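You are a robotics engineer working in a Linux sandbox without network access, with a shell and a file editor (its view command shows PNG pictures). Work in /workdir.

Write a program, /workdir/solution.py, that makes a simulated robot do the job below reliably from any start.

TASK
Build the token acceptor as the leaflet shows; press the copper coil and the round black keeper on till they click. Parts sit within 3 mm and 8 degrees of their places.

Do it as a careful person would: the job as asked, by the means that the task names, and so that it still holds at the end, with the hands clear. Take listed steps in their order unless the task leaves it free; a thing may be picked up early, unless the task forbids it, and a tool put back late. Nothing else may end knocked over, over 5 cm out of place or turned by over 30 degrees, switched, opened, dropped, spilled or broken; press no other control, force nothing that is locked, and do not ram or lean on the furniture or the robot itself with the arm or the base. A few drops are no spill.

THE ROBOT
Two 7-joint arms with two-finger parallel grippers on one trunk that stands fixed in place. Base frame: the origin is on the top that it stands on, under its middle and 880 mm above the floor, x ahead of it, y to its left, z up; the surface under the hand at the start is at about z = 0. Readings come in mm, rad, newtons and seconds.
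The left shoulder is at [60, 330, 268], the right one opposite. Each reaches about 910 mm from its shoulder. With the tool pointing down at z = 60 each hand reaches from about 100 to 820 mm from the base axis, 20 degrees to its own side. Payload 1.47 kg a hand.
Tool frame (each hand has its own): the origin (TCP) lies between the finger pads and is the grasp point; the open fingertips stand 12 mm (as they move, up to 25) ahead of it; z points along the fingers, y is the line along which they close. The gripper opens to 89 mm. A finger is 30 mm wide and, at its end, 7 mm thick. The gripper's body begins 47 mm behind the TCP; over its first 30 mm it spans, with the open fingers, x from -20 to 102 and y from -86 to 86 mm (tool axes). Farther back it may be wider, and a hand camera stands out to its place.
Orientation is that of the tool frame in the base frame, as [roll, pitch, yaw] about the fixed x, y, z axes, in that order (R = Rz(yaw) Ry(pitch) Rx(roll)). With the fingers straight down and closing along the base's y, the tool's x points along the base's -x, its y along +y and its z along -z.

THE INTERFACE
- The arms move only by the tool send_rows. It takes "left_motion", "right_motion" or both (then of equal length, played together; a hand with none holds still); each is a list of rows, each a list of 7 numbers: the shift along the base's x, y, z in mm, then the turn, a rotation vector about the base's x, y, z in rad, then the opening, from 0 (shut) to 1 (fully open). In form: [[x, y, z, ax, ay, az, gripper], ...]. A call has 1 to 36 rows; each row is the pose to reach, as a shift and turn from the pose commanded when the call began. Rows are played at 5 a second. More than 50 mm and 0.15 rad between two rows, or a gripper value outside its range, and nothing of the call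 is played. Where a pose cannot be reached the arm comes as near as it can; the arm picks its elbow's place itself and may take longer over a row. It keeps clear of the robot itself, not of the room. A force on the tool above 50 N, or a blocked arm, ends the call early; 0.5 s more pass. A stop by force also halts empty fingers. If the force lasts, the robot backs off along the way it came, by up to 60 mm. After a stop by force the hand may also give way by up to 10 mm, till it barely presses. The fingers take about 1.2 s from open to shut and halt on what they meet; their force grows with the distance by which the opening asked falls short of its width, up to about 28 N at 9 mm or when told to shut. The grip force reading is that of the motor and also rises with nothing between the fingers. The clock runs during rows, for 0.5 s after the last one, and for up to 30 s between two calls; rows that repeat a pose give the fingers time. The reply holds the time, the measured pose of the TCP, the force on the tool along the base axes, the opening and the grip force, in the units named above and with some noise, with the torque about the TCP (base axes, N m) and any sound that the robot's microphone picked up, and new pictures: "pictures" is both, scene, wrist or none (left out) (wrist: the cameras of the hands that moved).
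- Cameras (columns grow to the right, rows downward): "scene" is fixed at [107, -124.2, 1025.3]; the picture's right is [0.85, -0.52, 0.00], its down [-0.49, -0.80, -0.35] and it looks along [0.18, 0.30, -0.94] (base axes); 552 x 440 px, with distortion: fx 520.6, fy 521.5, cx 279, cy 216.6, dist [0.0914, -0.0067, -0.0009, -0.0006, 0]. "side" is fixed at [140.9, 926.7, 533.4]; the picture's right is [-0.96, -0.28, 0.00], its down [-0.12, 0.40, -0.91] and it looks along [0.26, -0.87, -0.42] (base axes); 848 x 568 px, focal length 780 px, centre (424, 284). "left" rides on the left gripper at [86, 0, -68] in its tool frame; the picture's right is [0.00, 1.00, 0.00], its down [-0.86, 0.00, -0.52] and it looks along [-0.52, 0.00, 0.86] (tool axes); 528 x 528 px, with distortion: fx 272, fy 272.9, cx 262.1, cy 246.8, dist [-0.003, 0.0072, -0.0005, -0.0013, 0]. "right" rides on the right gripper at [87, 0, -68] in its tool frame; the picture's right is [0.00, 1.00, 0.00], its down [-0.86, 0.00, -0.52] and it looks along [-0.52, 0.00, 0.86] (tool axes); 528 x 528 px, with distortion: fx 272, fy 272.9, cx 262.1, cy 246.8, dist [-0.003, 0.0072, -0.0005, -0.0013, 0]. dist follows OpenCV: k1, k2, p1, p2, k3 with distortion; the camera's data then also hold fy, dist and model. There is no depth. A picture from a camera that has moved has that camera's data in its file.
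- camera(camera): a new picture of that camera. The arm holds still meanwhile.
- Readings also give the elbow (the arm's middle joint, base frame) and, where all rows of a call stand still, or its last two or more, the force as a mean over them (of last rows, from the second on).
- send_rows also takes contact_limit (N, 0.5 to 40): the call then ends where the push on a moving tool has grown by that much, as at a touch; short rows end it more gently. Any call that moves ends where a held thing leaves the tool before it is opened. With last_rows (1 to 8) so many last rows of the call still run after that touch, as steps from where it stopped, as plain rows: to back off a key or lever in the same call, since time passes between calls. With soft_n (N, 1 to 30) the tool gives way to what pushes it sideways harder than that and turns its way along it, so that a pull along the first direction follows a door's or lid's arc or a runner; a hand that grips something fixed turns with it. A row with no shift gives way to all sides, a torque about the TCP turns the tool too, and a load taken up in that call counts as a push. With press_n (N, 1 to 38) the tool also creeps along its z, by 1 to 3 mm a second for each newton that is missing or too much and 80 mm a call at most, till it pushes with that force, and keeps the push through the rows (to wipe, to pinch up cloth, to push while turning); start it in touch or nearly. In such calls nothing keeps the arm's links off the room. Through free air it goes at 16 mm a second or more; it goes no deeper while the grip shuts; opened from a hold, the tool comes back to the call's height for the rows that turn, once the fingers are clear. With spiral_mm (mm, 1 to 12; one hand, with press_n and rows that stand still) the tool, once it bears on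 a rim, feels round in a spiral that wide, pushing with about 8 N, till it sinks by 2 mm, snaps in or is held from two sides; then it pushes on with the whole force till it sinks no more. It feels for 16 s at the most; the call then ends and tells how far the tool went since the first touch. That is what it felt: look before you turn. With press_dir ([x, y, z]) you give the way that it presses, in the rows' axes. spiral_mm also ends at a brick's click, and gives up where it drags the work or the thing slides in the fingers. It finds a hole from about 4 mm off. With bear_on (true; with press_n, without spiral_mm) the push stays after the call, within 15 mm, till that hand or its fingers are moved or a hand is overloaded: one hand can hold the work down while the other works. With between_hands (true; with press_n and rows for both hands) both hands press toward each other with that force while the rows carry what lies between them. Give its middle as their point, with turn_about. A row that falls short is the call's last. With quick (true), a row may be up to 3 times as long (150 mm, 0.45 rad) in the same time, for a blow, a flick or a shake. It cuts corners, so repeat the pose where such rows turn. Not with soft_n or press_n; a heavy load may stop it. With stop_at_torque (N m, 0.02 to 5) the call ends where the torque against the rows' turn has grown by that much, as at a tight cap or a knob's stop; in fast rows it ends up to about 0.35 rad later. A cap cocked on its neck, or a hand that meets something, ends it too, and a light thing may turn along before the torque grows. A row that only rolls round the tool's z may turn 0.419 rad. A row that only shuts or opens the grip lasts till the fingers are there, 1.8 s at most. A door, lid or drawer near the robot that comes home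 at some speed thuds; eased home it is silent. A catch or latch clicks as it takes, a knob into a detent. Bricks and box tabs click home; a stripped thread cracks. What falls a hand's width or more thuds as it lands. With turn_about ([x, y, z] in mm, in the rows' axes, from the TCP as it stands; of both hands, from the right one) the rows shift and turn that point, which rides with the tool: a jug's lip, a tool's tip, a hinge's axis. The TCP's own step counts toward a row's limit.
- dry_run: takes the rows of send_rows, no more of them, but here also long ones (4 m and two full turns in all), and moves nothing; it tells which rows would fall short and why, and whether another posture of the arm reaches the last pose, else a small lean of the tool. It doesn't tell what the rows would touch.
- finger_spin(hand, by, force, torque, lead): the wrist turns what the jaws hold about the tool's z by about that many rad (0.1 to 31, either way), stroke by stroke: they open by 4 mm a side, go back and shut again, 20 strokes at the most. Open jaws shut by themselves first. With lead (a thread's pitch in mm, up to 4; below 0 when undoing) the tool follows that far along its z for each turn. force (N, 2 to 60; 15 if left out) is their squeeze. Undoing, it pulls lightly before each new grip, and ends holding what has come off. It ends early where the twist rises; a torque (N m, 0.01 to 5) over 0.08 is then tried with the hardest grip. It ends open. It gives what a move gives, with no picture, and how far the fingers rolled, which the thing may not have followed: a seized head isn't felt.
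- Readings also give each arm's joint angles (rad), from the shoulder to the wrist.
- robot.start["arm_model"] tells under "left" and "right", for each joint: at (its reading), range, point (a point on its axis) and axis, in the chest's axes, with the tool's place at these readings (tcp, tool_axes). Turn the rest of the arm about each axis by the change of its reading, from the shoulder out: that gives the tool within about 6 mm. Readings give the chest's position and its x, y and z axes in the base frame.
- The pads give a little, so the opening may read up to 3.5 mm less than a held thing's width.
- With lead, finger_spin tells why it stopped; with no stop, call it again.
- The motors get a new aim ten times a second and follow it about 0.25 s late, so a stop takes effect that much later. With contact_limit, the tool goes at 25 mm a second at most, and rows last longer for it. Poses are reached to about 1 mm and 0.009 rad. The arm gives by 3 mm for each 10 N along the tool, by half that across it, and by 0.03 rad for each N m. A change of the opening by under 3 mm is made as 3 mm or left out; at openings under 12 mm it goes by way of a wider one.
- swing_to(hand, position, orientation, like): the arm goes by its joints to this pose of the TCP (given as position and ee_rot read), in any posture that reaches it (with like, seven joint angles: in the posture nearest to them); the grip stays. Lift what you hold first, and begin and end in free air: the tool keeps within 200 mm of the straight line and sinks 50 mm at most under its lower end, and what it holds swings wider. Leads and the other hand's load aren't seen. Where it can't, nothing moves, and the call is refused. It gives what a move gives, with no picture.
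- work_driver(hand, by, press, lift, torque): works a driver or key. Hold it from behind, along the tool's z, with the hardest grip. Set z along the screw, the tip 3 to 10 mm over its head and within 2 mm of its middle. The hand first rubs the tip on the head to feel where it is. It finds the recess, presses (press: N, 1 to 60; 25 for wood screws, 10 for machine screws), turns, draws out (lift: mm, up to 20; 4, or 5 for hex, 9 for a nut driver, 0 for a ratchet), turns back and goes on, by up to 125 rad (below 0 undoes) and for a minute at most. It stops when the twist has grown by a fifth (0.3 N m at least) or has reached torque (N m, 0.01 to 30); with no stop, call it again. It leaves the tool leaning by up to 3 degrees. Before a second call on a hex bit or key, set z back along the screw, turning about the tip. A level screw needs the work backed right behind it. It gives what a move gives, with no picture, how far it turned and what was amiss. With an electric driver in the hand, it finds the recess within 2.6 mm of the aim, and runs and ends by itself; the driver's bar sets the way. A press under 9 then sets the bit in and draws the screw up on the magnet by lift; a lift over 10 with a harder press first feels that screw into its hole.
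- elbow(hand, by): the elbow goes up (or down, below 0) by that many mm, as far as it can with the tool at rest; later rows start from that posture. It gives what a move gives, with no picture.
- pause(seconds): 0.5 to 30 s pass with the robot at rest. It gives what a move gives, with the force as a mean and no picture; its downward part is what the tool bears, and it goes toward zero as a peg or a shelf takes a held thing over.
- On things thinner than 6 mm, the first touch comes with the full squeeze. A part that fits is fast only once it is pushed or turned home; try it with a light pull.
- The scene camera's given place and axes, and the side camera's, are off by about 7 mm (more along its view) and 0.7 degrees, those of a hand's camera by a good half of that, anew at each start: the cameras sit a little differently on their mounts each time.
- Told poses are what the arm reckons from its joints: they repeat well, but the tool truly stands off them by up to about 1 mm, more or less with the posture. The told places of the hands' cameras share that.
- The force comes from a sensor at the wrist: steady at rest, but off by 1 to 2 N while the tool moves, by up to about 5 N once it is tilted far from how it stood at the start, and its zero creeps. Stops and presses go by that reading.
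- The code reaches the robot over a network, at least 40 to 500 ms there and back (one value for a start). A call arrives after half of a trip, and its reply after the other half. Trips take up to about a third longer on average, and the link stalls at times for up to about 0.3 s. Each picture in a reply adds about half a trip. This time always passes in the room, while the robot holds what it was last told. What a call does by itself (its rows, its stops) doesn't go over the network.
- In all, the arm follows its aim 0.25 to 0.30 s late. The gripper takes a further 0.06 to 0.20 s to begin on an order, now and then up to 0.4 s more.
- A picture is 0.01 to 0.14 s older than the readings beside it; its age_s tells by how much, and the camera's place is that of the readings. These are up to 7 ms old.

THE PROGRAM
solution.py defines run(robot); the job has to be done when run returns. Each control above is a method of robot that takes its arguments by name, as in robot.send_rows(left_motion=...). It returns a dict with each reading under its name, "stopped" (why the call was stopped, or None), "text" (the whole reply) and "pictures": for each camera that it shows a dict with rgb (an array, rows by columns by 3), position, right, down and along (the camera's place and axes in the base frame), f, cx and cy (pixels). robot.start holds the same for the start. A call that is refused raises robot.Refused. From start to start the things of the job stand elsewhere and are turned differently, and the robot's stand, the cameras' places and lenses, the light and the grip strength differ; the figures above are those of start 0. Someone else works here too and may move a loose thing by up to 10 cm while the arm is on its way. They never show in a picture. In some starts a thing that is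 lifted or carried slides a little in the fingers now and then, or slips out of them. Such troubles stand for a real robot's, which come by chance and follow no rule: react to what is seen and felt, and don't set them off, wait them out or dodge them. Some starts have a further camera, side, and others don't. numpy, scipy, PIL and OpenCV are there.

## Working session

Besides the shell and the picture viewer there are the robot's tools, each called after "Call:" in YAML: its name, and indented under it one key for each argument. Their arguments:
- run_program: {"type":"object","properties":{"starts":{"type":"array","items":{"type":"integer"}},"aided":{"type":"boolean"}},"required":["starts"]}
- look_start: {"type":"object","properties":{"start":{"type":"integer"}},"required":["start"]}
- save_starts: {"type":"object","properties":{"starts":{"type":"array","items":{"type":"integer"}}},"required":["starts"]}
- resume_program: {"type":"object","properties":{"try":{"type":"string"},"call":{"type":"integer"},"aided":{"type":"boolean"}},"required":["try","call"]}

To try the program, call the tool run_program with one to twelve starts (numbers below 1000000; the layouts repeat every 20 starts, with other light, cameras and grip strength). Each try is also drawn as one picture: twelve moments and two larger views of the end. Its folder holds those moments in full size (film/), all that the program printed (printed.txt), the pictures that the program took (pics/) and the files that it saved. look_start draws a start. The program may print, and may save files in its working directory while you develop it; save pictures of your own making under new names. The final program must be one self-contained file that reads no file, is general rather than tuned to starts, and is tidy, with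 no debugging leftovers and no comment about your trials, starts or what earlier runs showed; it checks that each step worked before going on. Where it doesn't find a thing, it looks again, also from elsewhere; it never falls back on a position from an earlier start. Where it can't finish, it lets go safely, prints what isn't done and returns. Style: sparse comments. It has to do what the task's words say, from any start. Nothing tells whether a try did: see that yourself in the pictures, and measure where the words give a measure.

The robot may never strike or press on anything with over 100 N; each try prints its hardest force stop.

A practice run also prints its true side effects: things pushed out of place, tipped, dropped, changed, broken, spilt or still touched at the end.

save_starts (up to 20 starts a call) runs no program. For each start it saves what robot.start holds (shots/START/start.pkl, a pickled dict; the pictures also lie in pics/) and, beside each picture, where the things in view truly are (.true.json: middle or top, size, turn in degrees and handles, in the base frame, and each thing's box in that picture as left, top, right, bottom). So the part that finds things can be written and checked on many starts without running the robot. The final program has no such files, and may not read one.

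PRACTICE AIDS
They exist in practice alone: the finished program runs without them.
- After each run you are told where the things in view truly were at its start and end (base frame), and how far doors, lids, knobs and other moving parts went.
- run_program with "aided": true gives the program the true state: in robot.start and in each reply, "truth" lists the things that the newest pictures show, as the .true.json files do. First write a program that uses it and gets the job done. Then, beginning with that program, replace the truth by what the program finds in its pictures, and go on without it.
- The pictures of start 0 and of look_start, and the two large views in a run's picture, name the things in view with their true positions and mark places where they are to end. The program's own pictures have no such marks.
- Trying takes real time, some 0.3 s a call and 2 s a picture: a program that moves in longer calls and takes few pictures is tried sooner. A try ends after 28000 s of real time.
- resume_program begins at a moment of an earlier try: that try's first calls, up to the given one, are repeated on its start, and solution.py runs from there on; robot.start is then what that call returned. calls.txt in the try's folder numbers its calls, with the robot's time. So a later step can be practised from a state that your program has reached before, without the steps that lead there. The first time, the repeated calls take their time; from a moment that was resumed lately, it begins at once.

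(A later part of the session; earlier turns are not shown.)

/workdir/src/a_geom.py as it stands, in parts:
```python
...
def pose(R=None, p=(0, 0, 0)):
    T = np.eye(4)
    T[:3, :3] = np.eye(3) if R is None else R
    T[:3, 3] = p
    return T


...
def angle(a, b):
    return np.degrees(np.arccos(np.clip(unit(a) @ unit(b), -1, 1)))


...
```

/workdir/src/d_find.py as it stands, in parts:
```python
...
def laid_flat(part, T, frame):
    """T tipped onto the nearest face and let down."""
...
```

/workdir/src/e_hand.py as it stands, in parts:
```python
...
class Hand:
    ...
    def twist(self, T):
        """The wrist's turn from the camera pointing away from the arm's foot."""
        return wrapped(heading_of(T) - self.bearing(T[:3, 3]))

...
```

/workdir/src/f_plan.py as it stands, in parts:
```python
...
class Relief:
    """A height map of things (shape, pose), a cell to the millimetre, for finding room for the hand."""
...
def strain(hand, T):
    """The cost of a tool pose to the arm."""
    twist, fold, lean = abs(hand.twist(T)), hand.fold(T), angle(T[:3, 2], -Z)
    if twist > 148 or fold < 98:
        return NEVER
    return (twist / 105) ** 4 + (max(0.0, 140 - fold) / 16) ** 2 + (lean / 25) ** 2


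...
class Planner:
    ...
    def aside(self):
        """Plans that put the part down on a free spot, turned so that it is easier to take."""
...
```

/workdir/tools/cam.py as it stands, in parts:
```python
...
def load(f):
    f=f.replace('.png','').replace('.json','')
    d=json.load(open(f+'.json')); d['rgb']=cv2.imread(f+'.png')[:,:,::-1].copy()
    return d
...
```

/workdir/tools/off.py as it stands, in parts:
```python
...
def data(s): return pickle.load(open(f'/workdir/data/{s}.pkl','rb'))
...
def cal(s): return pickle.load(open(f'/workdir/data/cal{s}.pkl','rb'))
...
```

```bash
cd /workdir && cat src/c_view.py && cat src/d_find.py
```

```text
from b_models import *


# ---------------------------------------------------------------- pictures

def ramp(value, low, high):
    """-1 at low and beyond, 1 at high and beyond."""
    return np.clip(2 * (value - low) / (high - low) - 1, -1, 1)


def sample(image, uv, how=cv2.INTER_LINEAR):
    uv = uv.astype(np.float32)
    return cv2.remap(image, uv[..., 0], uv[..., 1], how)


def camera_pose(picture):
    u, _, v = np.linalg.svd(np.array([picture[axis] for axis in ("right", "down", "along")], float).T)
    return pose(u @ v, picture["position"])


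BOARD_TINT = np.array([-0.19, -0.13])
TABLE_TINT = np.array([-0.01, -0.02])


class View:
    """A picture, where it was taken from, and the things (shape, pose) that may stand in the way."""

    def __init__(self, picture, mount=np.eye(4), blockers=()):
        self.told = camera_pose(picture)
        self.T = self.told @ mount
        self.blockers = list(blockers)
        self.focal = np.array([picture["f"], picture.get("fy", picture["f"])], float)
        self.centre = np.array([picture["cx"], picture["cy"]], float)
        self.dist = np.array(picture.get("dist", np.zeros(5)), float)
        self.rgb = picture["rgb"].astype(np.float32)
        self.size = np.array(self.rgb.shape[1::-1])
        self.image = cv2.GaussianBlur(self.rgb, (0, 0), 0.6)
        logs = np.log(cv2.GaussianBlur(self.rgb, (0, 0), 0.8) + 8)
        self.tint = logs[..., ::2] - logs[..., 1:2]
        self.light = logs.mean(2)
        self.maps = {}

    @property
    def eye(self):
        return self.T[:3, 3]

    def pixels(self, local):
        xy = local[..., :2] / np.maximum(local[..., 2:], 5)
        near = np.clip(xy, -1.2, 1.2)
        x, y = near[..., 0], near[..., 1]
        r2 = x * x + y * y
        k1, k2, p1, p2, k3 = self.dist
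        bend = np.stack([2 * p1 * x * y + p2 * (r2 + 2 * x * x), p1 * (r2 + 2 * y * y) + 2 * p2 * x * y], -1)
        return (xy + near * (r2 * (k1 + r2 * (k2 + r2 * k3)))[..., None] + bend) * self.focal + self.centre

    def project(self, points):
        return self.pixels(carry(inv(self.T), points))

    def rays(self, uv):
        local = np.concatenate([(uv - self.centre) / self.focal, np.ones(uv.shape[:-1] + (1,))], -1)
        for _ in range(2):
            local[..., :2] += (uv - self.pixels(local * 10)) / self.focal
        return local @ self.T[:3, :3].T

    def on_level(self, uv, height):
        way = self.rays(uv)
        return self.eye + way * ((height - self.eye[2]) / np.minimum(way[..., 2:], -1e-3))

    def scale(self, point):
        """Pixels for a millimetre at a point."""
        return self.focal[0] / max((point - self.eye) @ self.T[:3, 2], 5)

    def shows(self, points, margin=4):
        uv = self.project(points)
        return ((uv > margin) & (uv < self.size - 1 - margin)).all(-1)

    def blocked(self, points, own=None):
        hidden = np.zeros(len(points), bool)
        for shape, T in self.blockers:
            if shape is not own:
                hidden |= shape.hides(carry(inv(T), points), carry(inv(T), self.eye), 0.4)
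        return hidden

    def cover(self, shape, T, solids=None, grow=0, corner=(0, 0), size=None):
        """The pixels that a shape covers."""
        mask = np.zeros(tuple((self.size if size is None else size)[::-1]), np.uint8)
        local = inv(self.T) @ T
        for index in range(len(shape.hulls)) if solids is None else solids:
            points = carry(local, shape.hulls[index])
            if points[:, 2].max() > 20:
                hull = cv2.convexHull(np.round((self.pixels(points) - corner) * 16).astype(np.int32))
                cv2.fillConvexPoly(mask, hull, 1, shift=4)
        return (cv2.dilate(mask, np.ones((2 * grow + 1,) * 2, np.uint8)) if grow else mask) > 0

    def segment(self, frame):
        """Score each pixel from -1 to 1 for each of the parts' colours; 0 where nothing can be told."""
        grid = np.stack(np.meshgrid(*(np.arange(n, dtype=float) for n in self.size // 2)), -1) * 2 + 0.5
        spots = [cv2.resize(carry(inv(frame), self.on_level(grid, z)).astype(np.float32), tuple(self.size))
                 for z in (0, BOARD_TOP)]
        beyond = [(np.abs(spot[..., :2] - BOARD.centre[0, :2]) - BOARD.half[0, :2]).max(2) for spot in spots]
        board, table = beyond[1] < -1.5, np.minimum(*beyond) > 1.5
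        unknown = np.zeros_like(board)
        for shape, T in self.blockers:
            if shape is not CHASSIS:
                unknown |= self.cover(shape, T, grow=2)
        chassis = self.cover(CHASSIS, frame, grow=3)
        fittings = self.cover(CHASSIS, frame, range(FIRST_PIN, len(CHASSIS.hulls)), grow=2)
        deck = cv2.erode(self.cover(DECK, frame).astype(np.uint8), np.ones((5, 5), np.uint8)) > 0
        deck &= ~fittings & ~self.cover(CHASSIS, frame, WALLS, grow=3)
        bare = in_field(spots[0], frame) & ~unknown & ~chassis
        self.clear = bare | chassis & ~unknown
        casts = np.r_[self.tint[board & bare][::7] - BOARD_TINT, self.tint[table & bare][::21] - TABLE_TINT]
        a, b = np.moveaxis(self.tint - (np.median(casts, 0) if len(casts) > 50 else 0), 2, 0)
        window = cv2.getStructuringElement(cv2.MORPH_RECT, (41, 41))
        around = cv2.resize(cv2.morphologyEx(cv2.GaussianBlur(self.light, (0, 0), 1.5)[::2, ::2], cv2.MORPH_CLOSE, window),
                            tuple(self.size))
        grey = np.minimum(ramp(a + 0.7 * b, -0.24, -0.06), ramp(np.hypot(a, b), 0.32, 0.16))
        dark = ramp(around - self.light + 0.55 * (board & ~chassis), 0.3, 0.7)
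        black = np.minimum(grey, dark)
        copper = np.minimum.reduce([ramp(a, 0.02, 0.16), ramp(-b - 0.25 * a, -0.04, 0.08), ramp(a + 0.4 * b, -0.08, 0.04)])
        maps = {"black": black, "copper": copper, "coil": np.maximum(black, copper),
                "yellow": np.minimum.reduce([ramp(-b, 0.16, 0.3), ramp(a, -0.12, 0.04), ramp(-b - 1.2 * a, -0.05, 0.08)]),
                "red": np.minimum(ramp(a, 0.12, 0.36), ramp(0.4 * a + b, -0.08, 0.04)),
                "blue": np.minimum(ramp(b, 0.06, 0.24), ramp(b - a, 0.2, 0.4)),
                "teal": np.minimum.reduce([ramp(b - a, 0.16, 0.38), ramp(a, -0.15, -0.35), ramp(0.4 * a + b, 0.05, -0.05)])}
        for colour, score in maps.items():
            doubt = unknown | fittings if colour == "yellow" else unknown
            if colour in ("black", "copper", "coil"):
                doubt = unknown | np.where(chassis, ~deck, (beyond[0] < 1.5) & (beyond[1] > -1.5))
            self.maps[colour] = np.where(doubt & ((score > 0) | unknown), 0, score).astype(np.float32)
        return self


def in_field(points, frame):
    """Whether points in the chassis' frame lie on the free part of the table, where loose parts are looked for."""
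    x, y = points[..., 0], points[..., 1]
    base = carry(frame, points)
    feet = np.minimum(np.hypot(base[..., 0] - 60, np.abs(base[..., 1]) - 330), np.hypot(base[..., 0], base[..., 1]))
    return (x > -200) & (x < 232) & (np.abs(y) < 350) & (feet > 72)


# ---------------------------------------------------------------- fitting shapes to pictures

class Trace:
    """The edges of a shape as a view should show them; local is the shape's pose from the camera."""

    def __init__(self, view, shape, local):
        self.view, self.shape, self.local = view, shape, local
        self.eye = inv(local)[:3, 3]
        points, tangents, face_a, face_b, owners = shape.outline(self.eye)
        seen = carry(local, points)
        uv = view.pixels(seen)
        keep = (seen[:, 2] > 20) & ((uv > 4) & (uv < view.size - 5)).all(1)
        keep[keep] = ~shape.hides(points[keep], self.eye)
        keep[keep] = ~view.blocked(carry(view.T, seen[keep]), shape)
        step = view.pixels(carry(local, points + 0.1 * tangents)) - uv
        keep &= np.linalg.norm(step, axis=1) > 0.03
        self.points, self.owners, self.uv, self.along = points[keep], owners[keep], uv[keep], unit(step[keep])
        self.outward = unit(face_a + face_b)[keep]
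        across = self.along[:, ::-1] * [1, -1]
        outer = view.pixels(carry(local, self.points + 0.1 * self.outward)) - self.uv
        self.across = across * np.where((across * outer).sum(1) < 0, -1, 1)[:, None]
        sight = self.eye - self.points
        self.turning = (face_a[keep] * sight).sum(1) * (face_b[keep] * sight).sum(1) < 0

    def _profiles(self, image, steps, how=cv2.INTER_LINEAR):
        line = self.uv[:, None] + self.across[:, None] * steps[:, None]
        return sum(sample(image, line + side * self.along[:, None], how) for side in (-0.7, 0, 0.7)) / 3

    def to_edges(self, reach):
        """For each sample, how far across it the picture has an edge, and the weight of that."""
        steps = np.arange(-reach - 1, reach + 1.01, 0.5)
        profiles = self._profiles(self.view.image, steps, cv2.INTER_CUBIC)
        slope = np.linalg.norm(profiles[:, 2:] - profiles[:, :-2], axis=2)
        peaks = (slope[:, 1:-1] >= slope[:, 2:]) & (slope[:, 1:-1] > slope[:, :-2])
        merit = peaks * np.sqrt(slope[:, 1:-1]) * np.exp(-0.5 * (steps[2:-2] / (0.6 * reach)) ** 2)
        best, rows = merit.argmax(1) + 1, np.arange(len(merit))
        before, peak, after = (slope[rows, best + k] for k in (-1, 0, 1))
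        shift = steps[best + 1] + 0.25 * (before - after) / np.minimum(before - 2 * peak + after, -1e-6)
        between = self.uv[None] - self.uv[:, None]
        beside, ahead = (np.abs((between * way[:, None]).sum(2)) for way in (self.across, self.along))
        crowded = ((beside > 0.6) & (beside < 2.8) & (ahead < 0.7 * beside + 1) & (beside > 0.8 * ahead)
                   & (np.abs(self.along @ self.along.T) > 0.8)).any(1)
        self.trust = np.where(crowded, 0.15, 1.0)
        return np.clip(shift, -reach, reach), np.clip((peak - 3) / 10, 0, 1) * (merit.max(1) > 0) * self.trust

    def to_contour(self, reach, colour):
        """The same for the border of a coloured patch, along the shape's silhouette."""
        patch = np.r_[self.shape.painted(colour), False]
        past = self.view.rays(self.uv + 1.5 * self.across) @ (self.view.T @ self.local)[:3, :3]
        outer = self.turning & patch[self.owners] & ~patch[self.shape.first_hit(self.eye, past)[0]]
        steps = np.arange(-reach - 2, reach + 2.01, 0.5)
        gain = np.cumsum(self._profiles(self.view.maps[colour], steps), 1) / 2
        inner = np.arange(4, len(steps) - 4)
        contrast = np.minimum(gain[:, inner] - gain[:, inner - 4], gain[:, inner] - gain[:, inner + 4]) / 2
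        best = (contrast - 0.4 * np.abs(steps[inner]) / reach).argmax(1)
        return steps[inner][best] + 0.25, np.clip(1.6 * contrast[np.arange(len(best)), best], 0, 1) * outer

    def support(self):
        """The share of the edges that the picture bears out."""
        if len(self.uv) < 5:
            return 0.0, 0.0
        shift, weight = self.to_edges(2)
        return (np.sqrt(weight * self.trust) * np.exp(-0.5 * (shift / 0.7) ** 2)).sum(), self.trust.sum()


def adjust(terms, spread, stages, start=None):
    """Find the numbers that bring edges onto pictures.

    terms: (view, shape, function from the numbers to the shape's pose from the camera); spread: how far each
    number is expected from 0; stages: (reach in pixels, colour whose patch is fitted or None for plain edges).
    """
    spread = np.asarray(spread, float)
    x = np.zeros(len(spread)) if start is None else start
    for reach, colour in stages:
        misses, weights, slopes = [], [], []
        for view, shape, local in terms:
            trace = Trace(view, shape, local(x))
            if len(trace.uv) < 5:
                continue
            shift, weight = trace.to_contour(reach, colour) if colour else trace.to_edges(reach)
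            moved = np.array([carry(local(x + step), trace.points) for step in 1e-4 * np.eye(len(x))])
            slopes.append(((view.pixels(moved) - trace.uv) * trace.across).sum(2).T / 1e-4)
            misses.append(shift)
            weights.append(weight)
        if not misses:
            break
        miss, weight, slope = np.concatenate(misses), np.concatenate(weights), np.concatenate(slopes)
        noise = 0.6 + 0.25 * reach
        step = np.zeros(len(x))
        for tolerance in np.geomspace(reach, max(0.35, reach / 5), 6):
            trust = weight / (1 + ((miss - slope @ step) / tolerance) ** 2) / noise ** 2
            step = np.linalg.solve(slope.T @ (slope * trust[:, None]) + np.diag(spread ** -2),
                                   slope.T @ (trust * miss) - x / spread ** 2)
        x = x + step
    return x


def edge_stages(*reaches):
    return [(reach, None) for reach in reaches]


def edge_support(views, shape, T):
    found, sought = np.sum([Trace(view, shape, inv(view.T) @ T).support() for view in views], 0)
    return found / max(sought, 10)


def slid(frame, x):
    return nudged(frame, np.array([x[0], x[1], 0, 0, 0, x[2]]))


def find_board(views):
    """The chassis' frame, roughly: where a green oblong with a gap for the chassis fits the pictures best."""
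    cell = 4.0
    x, y = np.meshgrid(np.arange(-40, 720, cell), np.arange(-640, 640, cell), indexing="ij")
    points = np.stack([x, y, np.full_like(x, BOARD_TOP)], -1)
    votes, count = 0, 0
    for view in views:
        green = ramp(-view.tint.sum(2), 0.08, 0.3) * (np.abs(view.tint).max(2) < 0.45)
        for shape, T in view.blockers:
            green[view.cover(shape, T, grow=2)] = 0
        seen = view.shows(points)
        votes, count = votes + sample(green, view.project(points)) * seen, count + seen
    top = (votes / np.maximum(count, 1)).astype(np.float32)
    u, v = np.meshgrid(np.arange(-60, 76) * cell, np.arange(-70, 71) * cell, indexing="ij")
    best = -np.inf, None
    for yaw in np.arange(-30, 31, 2):
        local = np.stack([u, v, np.zeros_like(u)], -1) @ turn(Z, yaw)
        beyond = (np.abs(local - BOARD.centre[0]) - BOARD.half[0])[..., :2].max(2)
        gap = (np.abs(local[..., 0]) < 55) & (np.abs(local[..., 1]) < 78)
        pattern = np.where(beyond < 0, np.where(gap, -1, 1), np.where(beyond < 20, -1, 0)).astype(np.float32)
        _, score, _, (j, i) = cv2.minMaxLoc(cv2.matchTemplate(top, pattern, cv2.TM_CCORR))
        if score > best[0]:
            best = score, seat(x[i + 60, 0], y[0, j + 70], 0, yaw)
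    return best[1]


def calibrate(views, frame):
    """How the camera truly sits on its hand, and the chassis' frame, from views with the wrist turned."""
    def term(index):
        wander = slice(9 + 3 * index, 12 + 3 * index)
        return lambda x: inv(shifted(views[index].told, x[wander]) @ nudged(np.eye(4), x[3:9])) @ slid(frame, x)

    spread = [20, 20, 0.1] + [4, 4, 6] + [0.012] * 3 + [0.2] * 3 * len(views)
    x = None
    for shapes, reaches in (((CHASSIS, BOARD), (14, 14, 10, 8, 6)), ((CHASSIS,), (4, 3, 2, 2))):
        terms = [(view, shape, term(index)) for index, view in enumerate(views) for shape in shapes]
        x = adjust(terms, spread, edge_stages(*reaches), x)
    return nudged(np.eye(4), x[3:9]), slid(frame, x)
from c_view import *


# ---------------------------------------------------------------- finding the parts

def ground(points, frame):
    """The height of what lies under points: the deck, the board or the table."""
    local = carry(inv(frame), points)[..., :2]
    within = [(np.abs(local - shape.centre[0, :2]) < shape.half[0, :2]).all(-1) for shape in (DECK, BOARD)]
    return np.select(within, [DECK_TOP, BOARD_TOP], 0.0)


def patches(part, views, frame):
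    """Places where the views show a patch of about the part's colour and size."""
    groups = []
    for view in views:
        mask = cv2.morphologyEx(((view.maps[part.colour] > 0.45) & view.clear).astype(np.uint8), cv2.MORPH_OPEN,
                                np.ones((5, 5), np.uint8))
        _, _, boxes, middles = cv2.connectedComponentsWithStats(mask)
        for area, uv in zip(boxes[1:, cv2.CC_STAT_AREA], middles[1:]):
            for level in (DECK_TOP, BOARD_TOP, 0):
                point = view.on_level(uv, level + (11 if part is PLATE else 7))
                if ground(point, frame) >= level:
                    break
            if 0.35 < area / view.scale(point) ** 2 / part.area < 6:
                group = next((g for g in groups if np.linalg.norm((g[0] - point)[:2]) < 14), None)
                groups.append([point]) if group is None else group.append(point)
    return [np.median(group, 0) for group in sorted(groups, key=len, reverse=True)]


def resting_turns(part, point, frame):
    """The ways that a part may lie at a point, each with the number of the face that it lies on."""
    local = carry(inv(frame), point)
    to_rim = np.abs(np.abs(local - BOARD.centre[0]) - BOARD.half[0])[:2]
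    leans = [np.eye(3)]
    if to_rim.min() < part.shape.radius + 3 and part is not PLATE:
        k = to_rim.argmin()
        outward = frame[:3, k] * np.sign(local[k] - BOARD.centre[0, k])
        leans.append(turn(np.cross(Z, outward), 24))
    turns, known = [], np.zeros((0, 3 if part.is_round else 9))
    for lean, (face, up), yaw in itertools.product(leans, enumerate([Z] if part is PLATE else [Z, -Z, Y, -Y, X, -X]),
                                                   range(0, 360, 15)):
        R = lean @ turn(Z, yaw) @ aligning(up, Z)
        twins = np.array([(R @ twin[:3, :3])[:, 2 if part.is_round else slice(None)].ravel() for twin in part.alike])
        if not (np.abs(known - twins[0]).max(1) < 0.02).any():
            turns.append((face, R))
            known = np.r_[known, twins]
    return turns


def guesses(part, views, point, frame):
    """Poses near point whose silhouettes match the part's patch best."""
    turns = resting_turns(part, point, frame)
    hulls = [part.shape.hulls[k] - part.middle for k in part.patch]
    extent = max(np.linalg.norm(hull, axis=1).max() for hull in hulls)
    rotations = np.array([R for _, R in turns])
    scores, normal, target = np.zeros(len(turns)), np.zeros((len(turns), 3, 3)), np.zeros((len(turns), 3))
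    for view in views:
        zoom = min(1.0, max(1.0, 14 / extent) / view.scale(point))
        half = int(1.25 * extent * view.scale(point) * zoom) + 4
        slack = int((7 + 0.25 * extent) * view.scale(point) * zoom) + 1
        middle = view.project(point)
        steps = np.arange(-half - slack, half + slack + 1) / zoom
        window = sample(view.maps[part.colour], np.stack(np.meshgrid(steps, steps), -1) + middle)
        outlines = [np.round(((view.project(np.einsum("nij,pj->npi", rotations, hull) + point) - middle) * zoom + half) * 16)
                    .astype(np.int32) for hull in hulls]
        found = np.zeros((len(turns), 2))
        for n in range(len(turns)):
            inside = np.zeros((2 * half + 1,) * 2, np.uint8)
            for outline in outlines:
                cv2.fillConvexPoly(inside, cv2.convexHull(outline[n]), 1, shift=4)
            ring = cv2.dilate(inside, np.ones((5, 5), np.uint8)) - inside
            pattern = (inside / max(inside.sum(), 1) - ring / max(ring.sum(), 1)).astype(np.float32)
            _, score, _, found[n] = cv2.minMaxLoc(cv2.matchTemplate(window, pattern, cv2.TM_CCORR))
            scores[n] += score
        way = unit(view.rays(middle + (found - slack) / zoom))
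        across = np.eye(3) - way[:, :, None] * way[:, None, :]
        normal += across
        target += across @ view.eye
    normal += 0.01 * np.eye(3)
    centres = np.linalg.solve(normal, (target + 0.01 * point)[..., None])[..., 0]
    chosen, faces = [], set()
    for n in np.argsort(-scores):
        face, R = turns[n]
        T = pose(R, centres[n] - R @ part.middle)
        new_face = face not in faces and scores[n] > 0.8 * scores.max()
        if (len(chosen) < 4 or new_face) and all(apart(part.nearest(T, P), P)[1] > 20 for P in chosen):
            chosen.append(T)
            faces.add(face)
    return chosen


def refine(part, views, T, spread, axes=np.eye(3), reach=6):
    """Fit the part's pose to the views; spread is how far it may be off, along and about the given axes."""
    centre = part.centre(T)

    def moved(x):
        R = Rotation.from_rotvec(axes @ x[3:]).as_matrix()
        return pose(R @ T[:3, :3], centre + axes @ x[:3] + R @ (T[:3, 3] - centre))

    terms = [(view, part.shape, lambda x, back=inv(view.T): back @ moved(x)) for view in views]
    coarse = [(r, part.colour) for r in (reach, 0.75 * reach, 0.5 * reach) if r >= 3]
    return moved(adjust(terms, spread, coarse + edge_stages(*(6, 5, 4) * (part is PLATE), 3, 2.5, 2, 1.5)))


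def colour_marks(part, view, T):
    """How well the part's patch, its trimmings and its holes show: sums and weights for each."""
    shape, marks = part.shape, np.zeros((3, 2))
    corners = view.project(carry(T, np.vstack([shape.hulls[k] for k, own in enumerate(shape.colour) if own])))
    low, high = corners.min(0) - 6, corners.max(0) + 6
    pitch = max(1.0, np.sqrt(np.prod(high - low) / 3000))
    uv = np.stack(np.meshgrid(*(np.arange(a, b, pitch) for a, b in zip(low, high))), -1)
    eye = carry(inv(T), view.eye)
    solid = shape.first_hit(eye, view.rays(uv).reshape(-1, 3) @ T[:3, :3])[0].reshape(uv.shape[:2])
    inside = np.r_[shape.painted(part.colour), False][solid]
    if inside.sum() < 8:
        return marks
    outside = ndimage.distance_transform_edt(~inside) * pitch
    shown = sample(view.maps[part.colour], uv)
    marks[0] = (shown[inside].mean() - shown[(outside > 1.4) & (outside < 5)].mean()) / 2, 1
    for colour in set(shape.colour) - {None, part.colour, "black"}:
        trim = np.r_[shape.painted(colour), False][solid]
        weight = min(1.0, trim.sum() * pitch ** 2 / 25)
        marks[1] += (weight * sample(view.maps[colour], uv)[trim].mean(), weight) if weight else 0
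    for x, y, radius, z, side in shape.holes if part is not PLATE else ():
        middle = np.array([x, y, z])
        weight = np.clip(2.5 * side * unit(eye - middle)[2] - 0.4, 0, 1)
        if weight and view.shows(carry(T, middle)) and not view.blocked(carry(T, [middle]))[0]:
            core, rim = (sample(view.light, view.project(carry(T, middle + share * radius * circle(12)))[None]).mean()
                         for share in (0.45, 1.45))
            marks[2] += weight * ramp(rim - core, 0.0, 0.35), weight
    return marks


def likeness(part, views, T):
    """About 1 where the views show the part in pose T, and under SURE where they do not."""
    marks = sum(colour_marks(part, view, T) for view in views)
    patch, trim, holes = marks[:, 0] / np.maximum(marks[:, 1], 1)
    return 0.6 * edge_support(views, part.shape, T) + 0.45 * patch + 0.08 * trim + 0.08 * holes


SURE = 0.62
LOOSE, FLAT = (6, 6, 4, 0.25, 0.25, 0.25), (6, 6, 0.5, 0.004, 0.004, 0.25)


def float_height(part, T, frame):
    """How far the part's lowest point is over what lies under it."""
    points = carry(T, part.shape.edges[0])
    return (points[:, 2] - ground(points, frame)).min()


def laid_flat(part, T, frame):
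    """T tipped onto the nearest face and let down."""
    up = T[2, :3]
    face = np.round(unit(up * (np.abs(up) == np.abs(up).max())))
    if part.is_round and not face[2]:
        face = unit(up * [1, 1, 0])
    R = aligning(T[:3, :3] @ face, Z) @ T[:3, :3]
    flat = pose(R, part.centre(T) - R @ part.middle)
    bottom = carry(flat, part.shape.edges[0])[:, 2].min()
    return shifted(flat, Z * (ground(flat[:3, 3], frame) - bottom))


def locate(part, views, point, frame):
    """The likeliest pose of the part near point, and its likeness."""
    views = [view for view in views if view.shows(point, 10) and not view.blocked(point[None])[0]]
    views = sorted(views, key=lambda view: -view.scale(point))[:3]
    found = [(0.0, None)]
    for guess in guesses(part, views, point, frame) if views else ():
        loose = refine(part, views, guess, LOOSE)
        flat = refine(part, views, laid_flat(part, guess if part is PLATE else loose, frame), FLAT)
        for T, doubt in ((loose, 0.05), (flat, 0.0)):
            doubt += 0.03 * np.clip(abs(float_height(part, T, frame)) - 2, 0, 4)
            found.append((likeness(part, views, T) - doubt, T))
    return max(found, key=lambda pair: pair[0])


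def overlap(part, T, other, other_pose):
    return other.shape.distance(carry(inv(other_pose), [part.centre(T)]))[0] < 4


def identify(parts, views, frame, least=0.45):
    """Where the views show these parts; a patch goes to the part that fits it best."""
    fits, plain = [], {}
    for part in sorted(parts, key=lambda part: part.colour == "black"):
        for point in patches(part, views, frame)[:12]:
            if not any(other.shape.distance(carry(inv(T), [point]))[0] < 3 for other, T in plain.items() if other is not PLATE):
                score, T = locate(part, views, point, frame)
                fits.append((score, T, part))
                if score > 0.74:
                    plain[part] = T
                    break
    found = {}
    for score, T, part in sorted(fits, key=lambda fit: -fit[0]):
        if score > least and part not in found and not any(overlap(part, T, *other) for other in found.items()):
            found[part] = T
    identify.fits = fits  # DEV
    return found
```

```bash
cd /workdir && cat tools/collect.py && cat tools/u6.py && cat tools/u4.py && ls runs
```

```text
import sys; sys.path.insert(0,'/workdir/src')
from e_hand import *
import json,pickle
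NAMES=['slug magnet','weighing rocker','token rail','lockout coil','credit switch','gate plate','return lever','lever keeper']
def run(robot):
    truth={}
    def note(r):
        for t in r.get('truth',[]): truth[t['name']]=t
    note(robot.start)
    L,R=Hand(robot,'left'),Hand(robot,'right')
    by=truth['token acceptor work board']['centre'][1]
    log=[]
    def snap(h,tag):
        r=robot.camera(camera=h.side); note(r)
        log.append(dict(tag=tag,side=h.side,pic=r['pictures'][h.side],tool=h.now,gap=h.gap,q=h.reply[h.side+'_joint angles'],truth={k:truth[k] for k in NAMES if k in truth}))
    for h in (L,R):
        h.move(pose(h.aim[:3,:3],[min(h.aim[0,3],285),h.aim[1,3],205])); h.park()
    for h in (L,R):
        for x,z in ((375,165),(228,200)):
            h.travel(tool([x,by+140*h.sign,z],0)); snap(h,'survey')
        for tw in (80,0,-80):
            h.travel(h.over([255,by,143],tw*h.sign)); snap(h,'calib')
        for n in NAMES:
            c=np.array(truth[n]['centre'])
            if (c[1]>0)!=(h is L): continue
            for tw in (45,-45):
                c=np.array(truth[n]['centre'])
                for tilt in (0,-12,-24,-32):
                    T=backed(h.over(c,tw,tilt),125 if n=='gate plate' else 108)
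                    if h.fold(T)>145: break
                try: h.travel(T); snap(h,n)
                except Trouble as e: print(n,e,h.reply['text'][-200:])

        h.park()
    pickle.dump(dict(log=log,by=by,start={k:robot.start[k] for k in robot.start if k!='pictures'}),open('data.pkl','wb'))
from off import *
from f_plan import *
part=SWITCH
for down in (Y,-Y):
  for tilt in (0,-12,-24):
    R=np.c_[np.cross(X,down),X,down]@turn(Y,tilt); P,c=pad_places(part,R,38); print(down,tilt,len(P),c.min() if len(P) else None)
from off import *
for s in map(int,sys.argv[1:]):
    D=data(s); c=cal(s); F=c['left'][1]; P=pickle.load(open(f'data/poses{s}.pkl','rb'))
    V=[mk(e,c[e['side']][0],F) for e in D['log'] if e['tag'] in('survey','calib')]
    t=time.time(); found=identify(PARTS,V,F); out=''
    for part in PARTS:
        ref=P[part.name]
        good=max([f[0] for f in identify.fits if f[2] is part and f[1] is not None and np.linalg.norm(part.centre(f[1])-part.centre(ref))<6]+[0])
        bad=max([f[0] for f in identify.fits if f[2] is part and f[1] is not None and np.linalg.norm(part.centre(f[1])-part.centre(ref))>=6]+[0])
        d,a=apart(part.nearest(found[part],ref),ref) if part in found else (99,99)
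        out+=' | %s %.2f/%.2f%s'%(part.name.split()[1][:3],good,bad,'' if d<2.5 and a<8 else ' !%.0f,%.0f'%(d,a))
    print(s,len(identify.fits),'%.0fs'%(time.time()-t),out,flush=True)
002_start0
003_start0
004_start0
004_start14
005_start0
006_start5
007_start5
008_start5
009_start0
009_start1
009_start10
009_start2
009_start3
009_start4
009_start6
009_start7
009_start8
009_start9
010_start5
011_start11
011_start12
011_start13
011_start14
011_start15
011_start16
011_start17
011_start18
011_start19
```

View /workdir/start0/pics/000_scene.png

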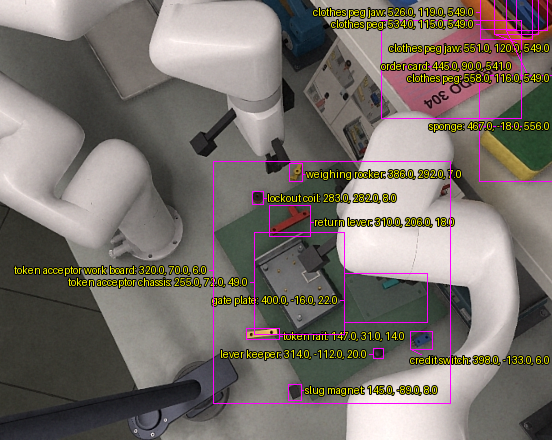

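```bash
cd /workdir && export OMP_NUM_THREADS=1 OPENBLAS_NUM_THREADS=1 && (python tools/u5.py 0 1 2 3 4 5 6 7 8 9 > out/p1.txt 2>&1 & python tools/u5.py 10 11 12 13 14 15 16 17 18 19 > out/p2.txt 2>&1; wait); cat out/p1.txt out/p2.txt | awk '{ if ($3!="F" || $4>7 || $6=="w38") print }' | cut -c1-190
```

```text
0 rail    F 7.4 l w12 g27 tip [-2.7 -0.   2.4] pick tw48 lean6 fold264 rel tw-46 lean13  3.5s
0 switch  F 11.7 r w38 g47 tip [ 4.   4.  -3.5] pick tw56 lean0 fold311 rel tw117 lean0  0.5s
0 lever   F 7.6 l w14 g29 tip [5.3 0.  0. ] pick tw26 lean0 fold204 rel tw-122 lean0  1.2s
1 magnet  F 8.8 l w22 g31 tip [-0.  17.7  3.3] pick tw37 lean12 fold290 rel tw-29 lean12  1.5s
1 switch  F 9.1 r w16 g21 tip [10.  -0.  -3.5] pick tw-19 lean0 fold224 rel tw-138 lean0  0.4s
2 rocker  ASIDE 26.9 l w40 g55 tip [-2.  -0.3  5.1] pick tw-96 lean14 fold194 rel tw-67 lean59 (array([338., 192.,  27.]), 'off32', 'drop0.6') 3.1s
2 rocker  F 8.1 l w15 g30 tip [-3.2  0.2 -1.4] pick tw20 lean0 fold243 rel tw146 lean0  1.6s
2 rail    F 11.6 l! w12 g27 tip [-4.1 -0.  -0. ] pick tw128 lean14 fold436 rel tw-35 lean13  2.8s
2 switch  F 10.2 r w16 g31 tip [-3.3  0.   3.8] pick tw-58 lean12 fold140 rel tw40 lean11  0.4s
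4 rail    F 11.2 l w12 g27 tip [-22.1   0.   -1.6] pick tw32 lean9 fold293 rel tw-33 lean10  3.4s
5 magnet  F 8.9 r w22 g37 tip [-0.  14.  -0.5] pick tw-95 lean0 fold111 rel tw42 lean0  1.2s
5 rail    ASIDE 8.2 l! w12 g27 tip [-5.4  0.   2.6] pick tw72 lean12 fold542 rel tw-29 lean30 (array([385., 215.,  31.]), 'off0', 'drop1.2') 3.9s
5 switch  F 12.1 r w16 g25 tip [-1.3  0.   3.4] pick tw35 lean12 fold251 rel tw-139 lean12  0.4s
6 magnet  ASIDE 7.7 r w16 g25 tip [ 3.5  2.8 -0. ] pick tw-70 lean24 fold177 rel tw68 lean43 (array([ 310., -136.,   43.]), 'off21', 'drop2.4') 1.4s
7 rocker  F 8.5 l w15 g20 tip [-3.2  0.2 -1.4] pick tw54 lean0 fold210 rel tw-41 lean0  2.5s
7 switch  ASIDE 36.5 r w12 g27 tip [-5.3 -7.6  0. ] pick tw38 lean0 fold295 rel tw60 lean0 (array([ 393., -241.,   28.]), 'off89', 'drop0.0') 3.2s
7 switch  ASIDE 35.8 r w12 g27 tip [-0. -8.  0.] pick tw59 lean0 fold272 rel tw60 lean0 (array([ 395., -235.,   28.]), 'off90', 'drop0.0') 1.5s
7 switch  ASIDE 35.8 r w12 g27 tip [-0. -8.  0.] pick tw60 lean0 fold272 rel tw60 lean0 (array([ 395., -235.,   28.]), 'off90', 'drop0.0') 1.5s
7 switch  ASIDE 35.8 r w12 g27 tip [-0. -8.  0.] pick tw60 lean0 fold272 rel tw60 lean0 (array([ 395., -235.,   28.]), 'off90', 'drop0.0') 1.5s
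8 magnet  ASIDE 8.9 r w16 g31 tip [ 8.7  4.9 -0. ] pick tw-43 lean24 fold154 rel tw69 lean43 (array([ 379., -241.,   43.]), 'off21', 'drop2.3') 2.3s
9 rocker  ASIDE 4.9 l w15 g30 tip [-17.2  -2.4  -5.4] pick tw-30 lean0 fold301 rel tw87 lean0 (array([359., 169.,  39.]), 'off0', 'drop0.6') 3.0s
9 rocker  F 8.2 l w15 g30 tip [-3.2  0.2 -1.4] pick tw-102 lean0 fold264 rel tw-41 lean0  1.9s
9 coil    ASIDE 13.7 l w22 g37 tip [ 1.4 -0.5  4. ] pick tw-22 lean19 fold332 rel tw-67 lean59 (array([391., 277.,  28.]), 'off30', 'drop0.3') 1.7s
10 rail    F 11.5 r! w12 g27 tip [-0.1  0.   0.5] pick tw-135 lean7 fold573 rel tw9 lean11  2.7s
11 rocker  F 7.6 l w15 g30 tip [-2.1  0.3 -1.4] pick tw23 lean0 fold346 rel tw142 lean0  1.5s
11 rail    F 8.0 r w12 g27 tip [-4.2 -0.  -0.6] pick tw20 lean12 fold109 rel tw19 lean12  1.7s
11 switch  F 9.8 r w38 g53 tip [ 4.   2.  -2.5] pick tw87 lean0 fold368 rel tw-49 lean0  0.6s
12 switch  F 12.2 r w38 g53 tip [ 4.   6.  -4.5] pick tw-114 lean0 fold173 rel tw-48 lean0  0.4s
13 magnet  ASIDE 6.2 r w16 g31 tip [ 1.9 -3.   0. ] pick tw-39 lean24 fold196 rel tw68 lean51 (array([ 356., -382.,   29.]), 'off14', 'drop0.2') 1.5s
13 rocker  ASIDE 9.0 l w40 g55 tip [-2.  -8.7 -5.4] pick tw-61 lean0 fold279 rel tw30 lean0 (array([356., 177.,  26.]), 'off0', 'drop0.6') 2.7s
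13 switch  ASIDE 14.2 r w38 g53 tip [4.  3.6 9.5] pick tw-109 lean12 fold187 rel tw67 lean59 (array([ 364., -349.,   28.]), 'off18', 'drop-0.0') 1.3s
14 switch  F 8.6 r w38 g53 tip [ 4.   2.  -3.5] pick tw74 lean0 fold205 rel tw-49 lean0  0.6s
14 keeper  ASIDE 42.1 r w16 g31 tip [-2.8 -2.3  2.3] pick tw-44 lean12 fold258 rel tw68 lean59 (array([ 356., -337.,   28.]), 'off109', 'drop2.2') 2.0s
14 keeper  ASIDE 7.7 r w16 g31 tip [ 2.3 -0.   3.6] pick tw63 lean11 fold258 rel tw68 lean59 (array([ 356., -337.,   28.]), 'off18', 'drop2.2') 1.1s
15 rocker  F 8.3 l w15 g24 tip [-2.1  0.3 -1.4] pick tw-45 lean0 fold247 rel tw120 lean0  2.0s
15 rail    ASIDE 20.1 l w62 g77 tip [ -0.   -3.5 -10. ] pick tw-104 lean0 fold106 rel tw-91 lean59 (array([394., 384.,  26.]), 'off31', 'drop0.1') 1.6s
16 rocker  ASIDE 19.7 l w40 g55 tip [-2.   2.   8.1] pick tw117 lean9 fold262 rel tw-67 lean59 (array([366., 189.,  28.]), 'off29', 'drop-0.0') 3.8s
16 rocker  F 8.1 l w15 g30 tip [-3.2  0.2 -1.4] pick tw20 lean0 fold268 rel tw146 lean0  1.6s
17 switch  F 12.2 r w16 g21 tip [ 9.8 -0.   2.1] pick tw99 lean30 fold142 rel tw34 lean6  0.8s
18 rocker  ASIDE 18.5 l w40 g55 tip [-2.  2.  6.] pick tw97 lean9 fold207 rel tw-67 lean59 (array([353., 189.,  27.]), 'off29', 'drop1.0') 3.7s
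18 rocker  F 8.0 l w15 g30 tip [-3.2  0.2 -1.4] pick tw20 lean0 fold256 rel tw146 lean0  1.9s
18 rail    F 11.1 r w12 g27 tip [16.2 -0.  -1. ] pick tw-22 lean14 fold308 rel tw17 lean12  4.3s
```

```bash
cd /workdir && export OMP_NUM_THREADS=1 OPENBLAS_NUM_THREADS=1 && cat > tools/u6.py <<'E'
from off import *
from f_plan import *
class Fake:
    def __init__(s,st): s.start=st
s=7
D=data(s); F=cal(s)['left'][1]; P=pickle.load(open(f'data/poses{s}.pkl','rb'))
L,R=Hand(Fake(D['start']),'left'),Hand(Fake(D['start']),'right')
i=4; part=PARTS[i]; T=P[part.name]
print(T)
things=[(BOARD,F),(CHASSIS,F),(BACKDROP,F),(FEET,np.eye(4))]+[(p.shape,F@p.place) for p in PARTS[:i]]+[(p.shape,P[p.name]) for p in PARTS[i+1:]]
rel=Relief(things)
for step in range(2):
    pl=Planner(part,T,F,rel,{R:0,L:4})
    for Rr,places,costs,w,g in pl.picks: print(w,len(places),costs.min().round(1),R.twist(pose(Rr,places[0])).round(),angle(Rr[:,2],-Z).round(), strain(R,pose(Rr,places[0])))
    plans=pl.aside()
    for p in plans[:6]: print(' ',round(p.cost,1),p.width,p.release[:3,3],R.twist(p.release))
    T=laid_flat(part,plans[0].release@plans[0].held,F); print(T)
E
python tools/u6.py
```

```text
[[   0.52    0.04    0.86  412.39]
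 [   0.85    0.09   -0.52 -192.38]
 [  -0.1     1.      0.01   10.03]
 [   0.      0.      0.      1.  ]]
12 195 1.0 40.0 1.0 0.02165148424567273
12 124 2.1 39.0 12.0 0.2512941216833058
12 194 1.3 38.0 12.0 0.24858470384813844
12 187 1.4 38.0 24.0 0.9398919577945698
12 196 1.0 -142.0 1.0 3.3750347426409633
12 194 1.3 -142.0 12.0 3.5878576221258056
12 187 1.4 -144.0 24.0 4.430600121826197
12 163 1.2 -141.0 12.0 3.4573464926147026
12 116 2.4 -141.0 24.0 4.160078352669966
  36.5 12 [ 393.26 -240.86   27.83] 60.843523151450086
  36.5 12 [ 378.33 -240.86   27.83] 60.88028421748223
  36.6 12 [ 396.37 -240.94   27.83] 90.9883643788541
  36.7 12 [ 381.44 -240.9    27.83] 91.03105176362129
  36.8 12 [ 390.61 -239.24   27.83] 30.467005704537513
  36.8 12 [ 375.66 -239.27   27.83] 30.487490912684905
[[   0.25   -0.      0.97  394.97]
 [   0.97   -0.     -0.25 -235.1 ]
 [   0.      1.     -0.     10.7 ]
 [   0.      0.      0.      1.  ]]
12 323 0.4 64.0 0.0 0.1337727414298256
12 299 0.5 63.0 12.0 0.3599863984316878
12 264 0.7 63.0 24.0 1.0472705873255765
12 303 0.5 57.0 12.0 0.31778459439688533
12 222 0.6 58.0 24.0 1.011571280905622
12 323 0.4 -123.0 0.0 1.903957637921433
12 213 0.5 -123.0 12.0 2.108047313486348
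12 74 2.3 -122.0 24.0 2.773843582087591
12 299 0.5 -117.0 12.0 1.7877236095497915
12 264 0.7 -117.0 24.0 2.488869953442966
38 135 5.8 151.0 0.0 1000.0
38 108 5.9 150.0 12.0 1000.0
38 71 6.6 150.0 24.0 1000.0
38 105 5.9 149.0 12.0 1000.0
38 27 7.7 -32.0 0.0 0.00842575621344979
38 76 6.3 -30.0 12.0 0.2374214566253936
38 71 6.6 -30.0 24.0 0.9282861523829461
  35.8 12 [ 394.97 -235.1    27.62] 60.0
  35.9 12 [ 394.94 -250.1    27.62] 60.0
  36.0 12 [ 394.97 -235.1    27.62] 90.0
  36.0 12 [ 394.94 -250.1    27.62] 90.0
  36.1 12 [ 394.97 -235.1    27.62] 30.0
  36.1 12 [ 394.94 -250.1    27.62] 30.0
[[   0.25   -0.      0.97  394.97]
 [   0.97   -0.     -0.25 -235.1 ]
 [   0.      1.     -0.     10.7 ]
 [   0.      0.      0.      1.  ]]
```

```bash
cd /workdir && export OMP_NUM_THREADS=1 && python - <<'E'
import pickle
D=pickle.load(open('data/0.pkl','rb'))
e=D['log'][6]
print(e['truth']['token rail']); print(e['truth']['lever keeper']); print({k:v for k,v in e['pic'].items() if k!='rgb'})
print([k for k in D['start']])
E
ls runs/010_start5 runs/010_start5/* | head -40; head -c 1500 runs/010_start5/calls.txt; cat tools/s1.py
```

```text
{'name': 'token rail', 'centre': [147.0, 31.0, 14.0], 'size': [62.0, 12.0, 12.0], 'yaw': 153.0, 'tilt': 15, 'foot_top_z': [0.0, 27.0]}
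{'name': 'lever keeper', 'centre': [314.0, -112.0, 20.0], 'size': [16.0, 16.0, 16.0], 'yaw': 55.0, 'tilt': 0, 'foot_top_z': [12.0, 28.0]}
{'position': array([440.4, 224.7, 182.1]), 'right': array([-0.7839, -0.6209,  0.0015]), 'down': array([-0.5299,  0.6703,  0.5195]), 'along': array([-0.3235,  0.4064, -0.8545]), 'f': 272.0, 'cx': 262.1, 'cy': 246.8, 'fy': 272.9, 'dist': array([-0.003 ,  0.0072, -0.0005, -0.0013,  0.    ]), 'model': 'radial', 'age_s': 0.032}
['stopped', 'text', 't', 'left_position', 'left_ee_rot', 'left_ft_force', 'left_ft_torque', 'left_finger_gap', 'left_grip_force', 'left_joint angles', 'left_elbow', 'right_position', 'right_ee_rot', 'right_ft_force', 'right_ft_torque', 'right_finger_gap', 'right_grip_force', 'right_joint angles', 'right_elbow', 'chest position', 'chest axes', 'truth', 'arm_model']
runs/010_start5/calls.txt
runs/010_start5/film.png
runs/010_start5/printed.txt
runs/010_start5/solution.py

runs/010_start5:
calls.txt
film
film.png
pics
printed.txt
solution.py

runs/010_start5/film:
00_0s.png
01_7s.png
02_22s.png
03_29s.png
04_35s.png
05_40s.png
06_51s.png
07_56s.png
08_62s.png
09_68s.png
10_81s.png
11_81s.png

runs/010_start5/pics:
000_left.json
000_left.png
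000_right.json
000_right.png
000_scene.json
000_scene.png
000_side.json
000_side.png
1 1.9 s send_rows
2 7.2 s send_rows
3 10.0 s send_rows
4 12.0 s send_rows
5 17.2 s send_rows
6 20.1 s send_rows
7 22.4 s swing_to
8 24.9 s swing_to
9 28.9 s swing_to
10 34.5 s swing_to
11 38.0 s swing_to
12 40.3 s swing_to
13 43.2 s swing_to
14 45.8 s swing_to
15 47.1 s swing_to
16 47.6 s dry_run
17 47.9 s dry_run
18 48.2 s dry_run
19 48.5 s dry_run
20 48.8 s dry_run
21 49.1 s dry_run
22 49.4 s dry_run
23 49.7 s dry_run
24 50.0 s dry_run
25 50.2 s dry_run
26 50.5 s dry_run
27 50.8 s dry_run
28 51.1 s dry_run
29 51.4 s dry_run
30 51.6 s dry_run
31 51.9 s dry_run
32 52.2 s dry_run
33 52.5 s dry_run
34 52.8 s dry_run
35 53.1 s dry_run
36 53.3 s dry_run
37 53.6 s dry_run
38 53.9 s dry_run
39 54.2 s dry_run
40 54.5 s dry_run
41 54.7 s dry_run
42 55.0 s dry_run
43 55.3 s dry_run
44 55.6 s dry_run
45 55.9 s dry_run
46 56.1 s dry_run
47 56.4 s dry_run
48 56.7 s dry_run
49 57.0 s dry_run
50 57.2 s dry_run
51 57.5 s dry_run
52 61.0 s send_rows
53 62.2 s send_rows
54 63.4 s send_rows
55 64.7 s send_rows
56 65.9 s send_rows
57 67.2 s send_rows
58 68.4 s send_rows
59 69.6 s send_rows
60 70.8 s send_rows
61 72.1 s send_rows
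62 73.3 s send_rows
63 74.5 s send_rows
64 75.7 s send_rows
65 77.0 s send_rows
66 78.2 s send_rows
67 79.4 s send_rows
68 80.7 s send_rows
import sys,pickle; sys.path.insert(0,'tools')
from cam import *
s=int(sys.argv[1]); tags=sys.argv[2].split(',')
D=pickle.load(open(f'data/{s}.pkl','rb'))
ims=[e['pic']['rgb'][:330] for e in D['log'] if any(t in e['tag'] for t in tags)]
while len(ims)%3: ims.append(ims[0]*0)
save('out/a.png',np.vstack([np.hstack(ims[i:i+3]) for i in range(0,len(ims),3)]))
```

```bash
cd /workdir && cat tools/u1.py tools/u3.py; cat runs/010_start5/printed.txt | tail -30 | cut -c1-400
```

```text
from off import *
out={}
for s in map(int,sys.argv[1:]):
    D=data(s); out[s]={}
    st=pickle.load(open(f'shots/{s}/start.pkl','rb'))
    F=find_board([View(st['pictures']['scene'])]); yaw=lambda F:np.degrees(np.arctan2(F[1,0],F[0,0]))
    print(s,'scene',F[:2,3]-[255,D['by']],yaw(F))
    for side in ('left','right'):
        t=time.time()
        V=[mk(e) for e in D['log'] if e['side']==side and e['tag'] in('survey','calib')]
        F0=find_board(V); t1=time.time()
        m,F=calibrate(V[1:],F0)
        for v in V: v.T=v.told@m
        print('  ',side,F0[:2,3]-[255,D['by']],yaw(F0),'->',F[:2,3]-[255,D['by']],'%.2f'%yaw(F),m[:3,3],np.degrees(offset(m,np.eye(4))[3:]),np.array([edge_support([v],CHASSIS,F) for v in V]),'%.1f %.1f'%(t1-t,time.time()-t1))
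        out[s][side]=(m,F)
    pickle.dump(out[s],open(f'data/cal{s}.pkl','wb'))
from off import *
res={}
for s in map(int,sys.argv[2:]):
    D=data(s); c=cal(s); ims=[]
    for part in PARTS:
        if sys.argv[1]!='all' and sys.argv[1] not in part.name: continue
        E=[e for e in D['log'] if e['tag']==part.name]; m,F=c[E[0]['side']]
        V=[mk(e,m,F) for e in E]; tr=E[-1]['truth'][part.name]
        t=time.time(); P=patches(part,V,F)
        if not P: print(s,part.name,'NO PATCH'); continue
        p=min(P,key=lambda p:np.linalg.norm(p-tr['centre']))
        sc,T=locate(part,V,p,F)
        cs=part.shape.corners; mid=carry(T,(cs.min(0)+cs.max(0))/2)
        marks=sum(colour_marks(part,v,T) for v in V); marks=marks[:,0]/np.maximum(marks[:,1],1)
        W=carry(T,np.vstack([cs,part.shape.edges[0]]))
        tilt=angle(T[:3,2],Z)
        print(s,'%-16s'%part.name,len(P),'%.2f'%sc,'e%.2f'%edge_support(V,part.shape,T),marks,'d',(mid-tr['centre']).round(1),'tilt %.1f/%d'%(tilt,tr['tilt']),'rest %.1f'%(W[:,2]-ground(W,F)).min(),'%.1fs'%(time.time()-t),flush=True)
        res[part.name]=T
        for v in V:
            u=v.project(mid); r=np.clip(part.shape.radius*1.9,25,200)
            ims.append(cv2.resize(draw(v,[(part.shape,T)],(u[0]-r,u[1]-r,u[0]+r,u[1]+r),120/r),(240,240)))
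    sheet(ims,8,f'out/fit{s}.png')
    if sys.argv[1]=='all': pickle.dump(res,open(f'data/poses{s}.pkl','wb'))
[ 300. -250.  150.] [ 0.7  -0.72 -0.5   3.    0.    0.8  -0.  ] [0.55, -0.724, -0.241, 2.871, -0.187, 0.984, 0.152] 2.3 [ 0.4 -0.2  0. ] None
['chest position: [-0.1, 0.2, 268.0]', 'chest axes: [[1.0, -0.0001, 0.0], [0.0001, 1.0, 0.0], [0.0, 0.0, 1.0]]']
[420. 100. 140.] [ 1.07 -0.05 -0.5   2.39  0.    0.8   0.52] [0.935, -0.017, -0.365, 2.332, -0.01, 0.829, 0.531] 33.2 [ 0.  -0.5 -0.3] None
[280. 480. 175.] [-0.21 -0.67 -0.5   2.95  0.    0.8   0.  ] [-0.335, -0.705, -0.258, 2.78, -0.185, 1.058, 0.159] 2.6 [-0.3  0.1  0.2] None
[ 260. -230.  150.] [ 0.46 -0.83  0.    3.1   0.    0.8  -0.  ] [0.456, -0.869, 0.01, 2.953, 0.009, 1.052, -0.005] 6.8 [-0.3  0.4 -0.3] None
[165, -258, 38] 0 [(99, 'ok'), (126, 'ok'), (152, 'ok'), (178, 'ok')]
[165, -258, 38] 45 [(89, 'row 7: joint 2, 4 at its end (1 is at the shou'), (111, 'ok'), (134, 'ok'), (158, 'ok')]
[165, -258, 38] -45 [(89, 'row 7: joint 2, 4 at its end (1 is at the shou'), (111, "row 7: the arm would meet the robot's body; sh"), (134, "row 7: the arm would meet the robot's body; sh"), (158, "row 7: the arm would meet the robot's body; sh")]
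[184, -281, 38] 0 [(105, 'ok'), (131, 'ok'), (158, 'ok'), (184, 'ok')]
[184, -281, 38] 45 [(94, 'ok'), (117, 'ok'), (140, 'ok'), (163, 'ok')]
[184, -281, 38] -45 [(94, 'row 7: joint 2, 4 at its end (1 is at the shou'), (117, 'ok'), (140, 'ok'), (163, 'ok')]
[154, -224, 38] 0 [(113, 'ok'), (140, 'ok'), (166, 'ok'), (192, 'ok')]
[154, -224, 38] 45 [(102, 'ok'), (125, 'ok'), (147, 'ok'), (171, 'ok')]
[154, -224, 38] -45 [(102, 'ok'), (125, 'ok'), (147, 'ok'), (171, 'ok')]
[0.5 0.1 0. ] [0.796, -0.382, 0.035, 2.738, 0.019, 0.789, -0.538]
[ 0.7 -0.   0. ] [0.796, -0.38, 0.035, 2.738, 0.019, 0.789, -0.538]
[-0.3  0.6 -0.1] [0.798, -0.382, 0.038, 2.738, 0.021, 0.789, -0.534]
[-0.1  0.5 -0.1] [0.798, -0.382, 0.038, 2.738, 0.021, 0.789, -0.534]
[ 0.1  0.3 -0.1] [0.798, -0.382, 0.038, 2.738, 0.021, 0.789, -0.534]
[ 0.3  0.1 -0.1] [0.798, -0.382, 0.038, 2.738, 0.021, 0.789, -0.534]
[ 0.5  0.  -0.1] [0.798, -0.382, 0.038, 2.738, 0.021, 0.789, -0.534]
[-0.3  0.9 -0.2] [0.799, -0.382, 0.042, 2.738, 0.023, 0.789, -0.531]
[-0.   0.7 -0.2] [0.799, -0.382, 0.04, 2.738, 0.023, 0.789, -0.531]
[ 0.2  0.6 -0.2] [0.799, -0.382, 0.04, 2.738, 0.023, 0.789, -0.531]
[-0.   0.6  0.1] [0.799, -0.379, 0.042, 2.738, 0.023, 0.785, -0.531]
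[-0.   0.6 -0.3] [0.799, -0.374, 0.042, 2.742, 0.023, 0.777, -0.531]
[0.1 0.5 0.1] [0.799, -0.37, 0.042, 2.744, 0.023, 0.773, -0.531]
[ 0.1  0.4 -0.3] [0.799, -0.365, 0.042, 2.745, 0.023, 0.766, -0.531]
[-0.1  0.6  0.2] [0.799, -0.363, 0.042, 2.747, 0.023, 0.761, -0.531]
[ 0.2  0.8 -0.5] [0.799, -0.356, 0.042, 2.749, 0.023, 0.752, -0.531]
```

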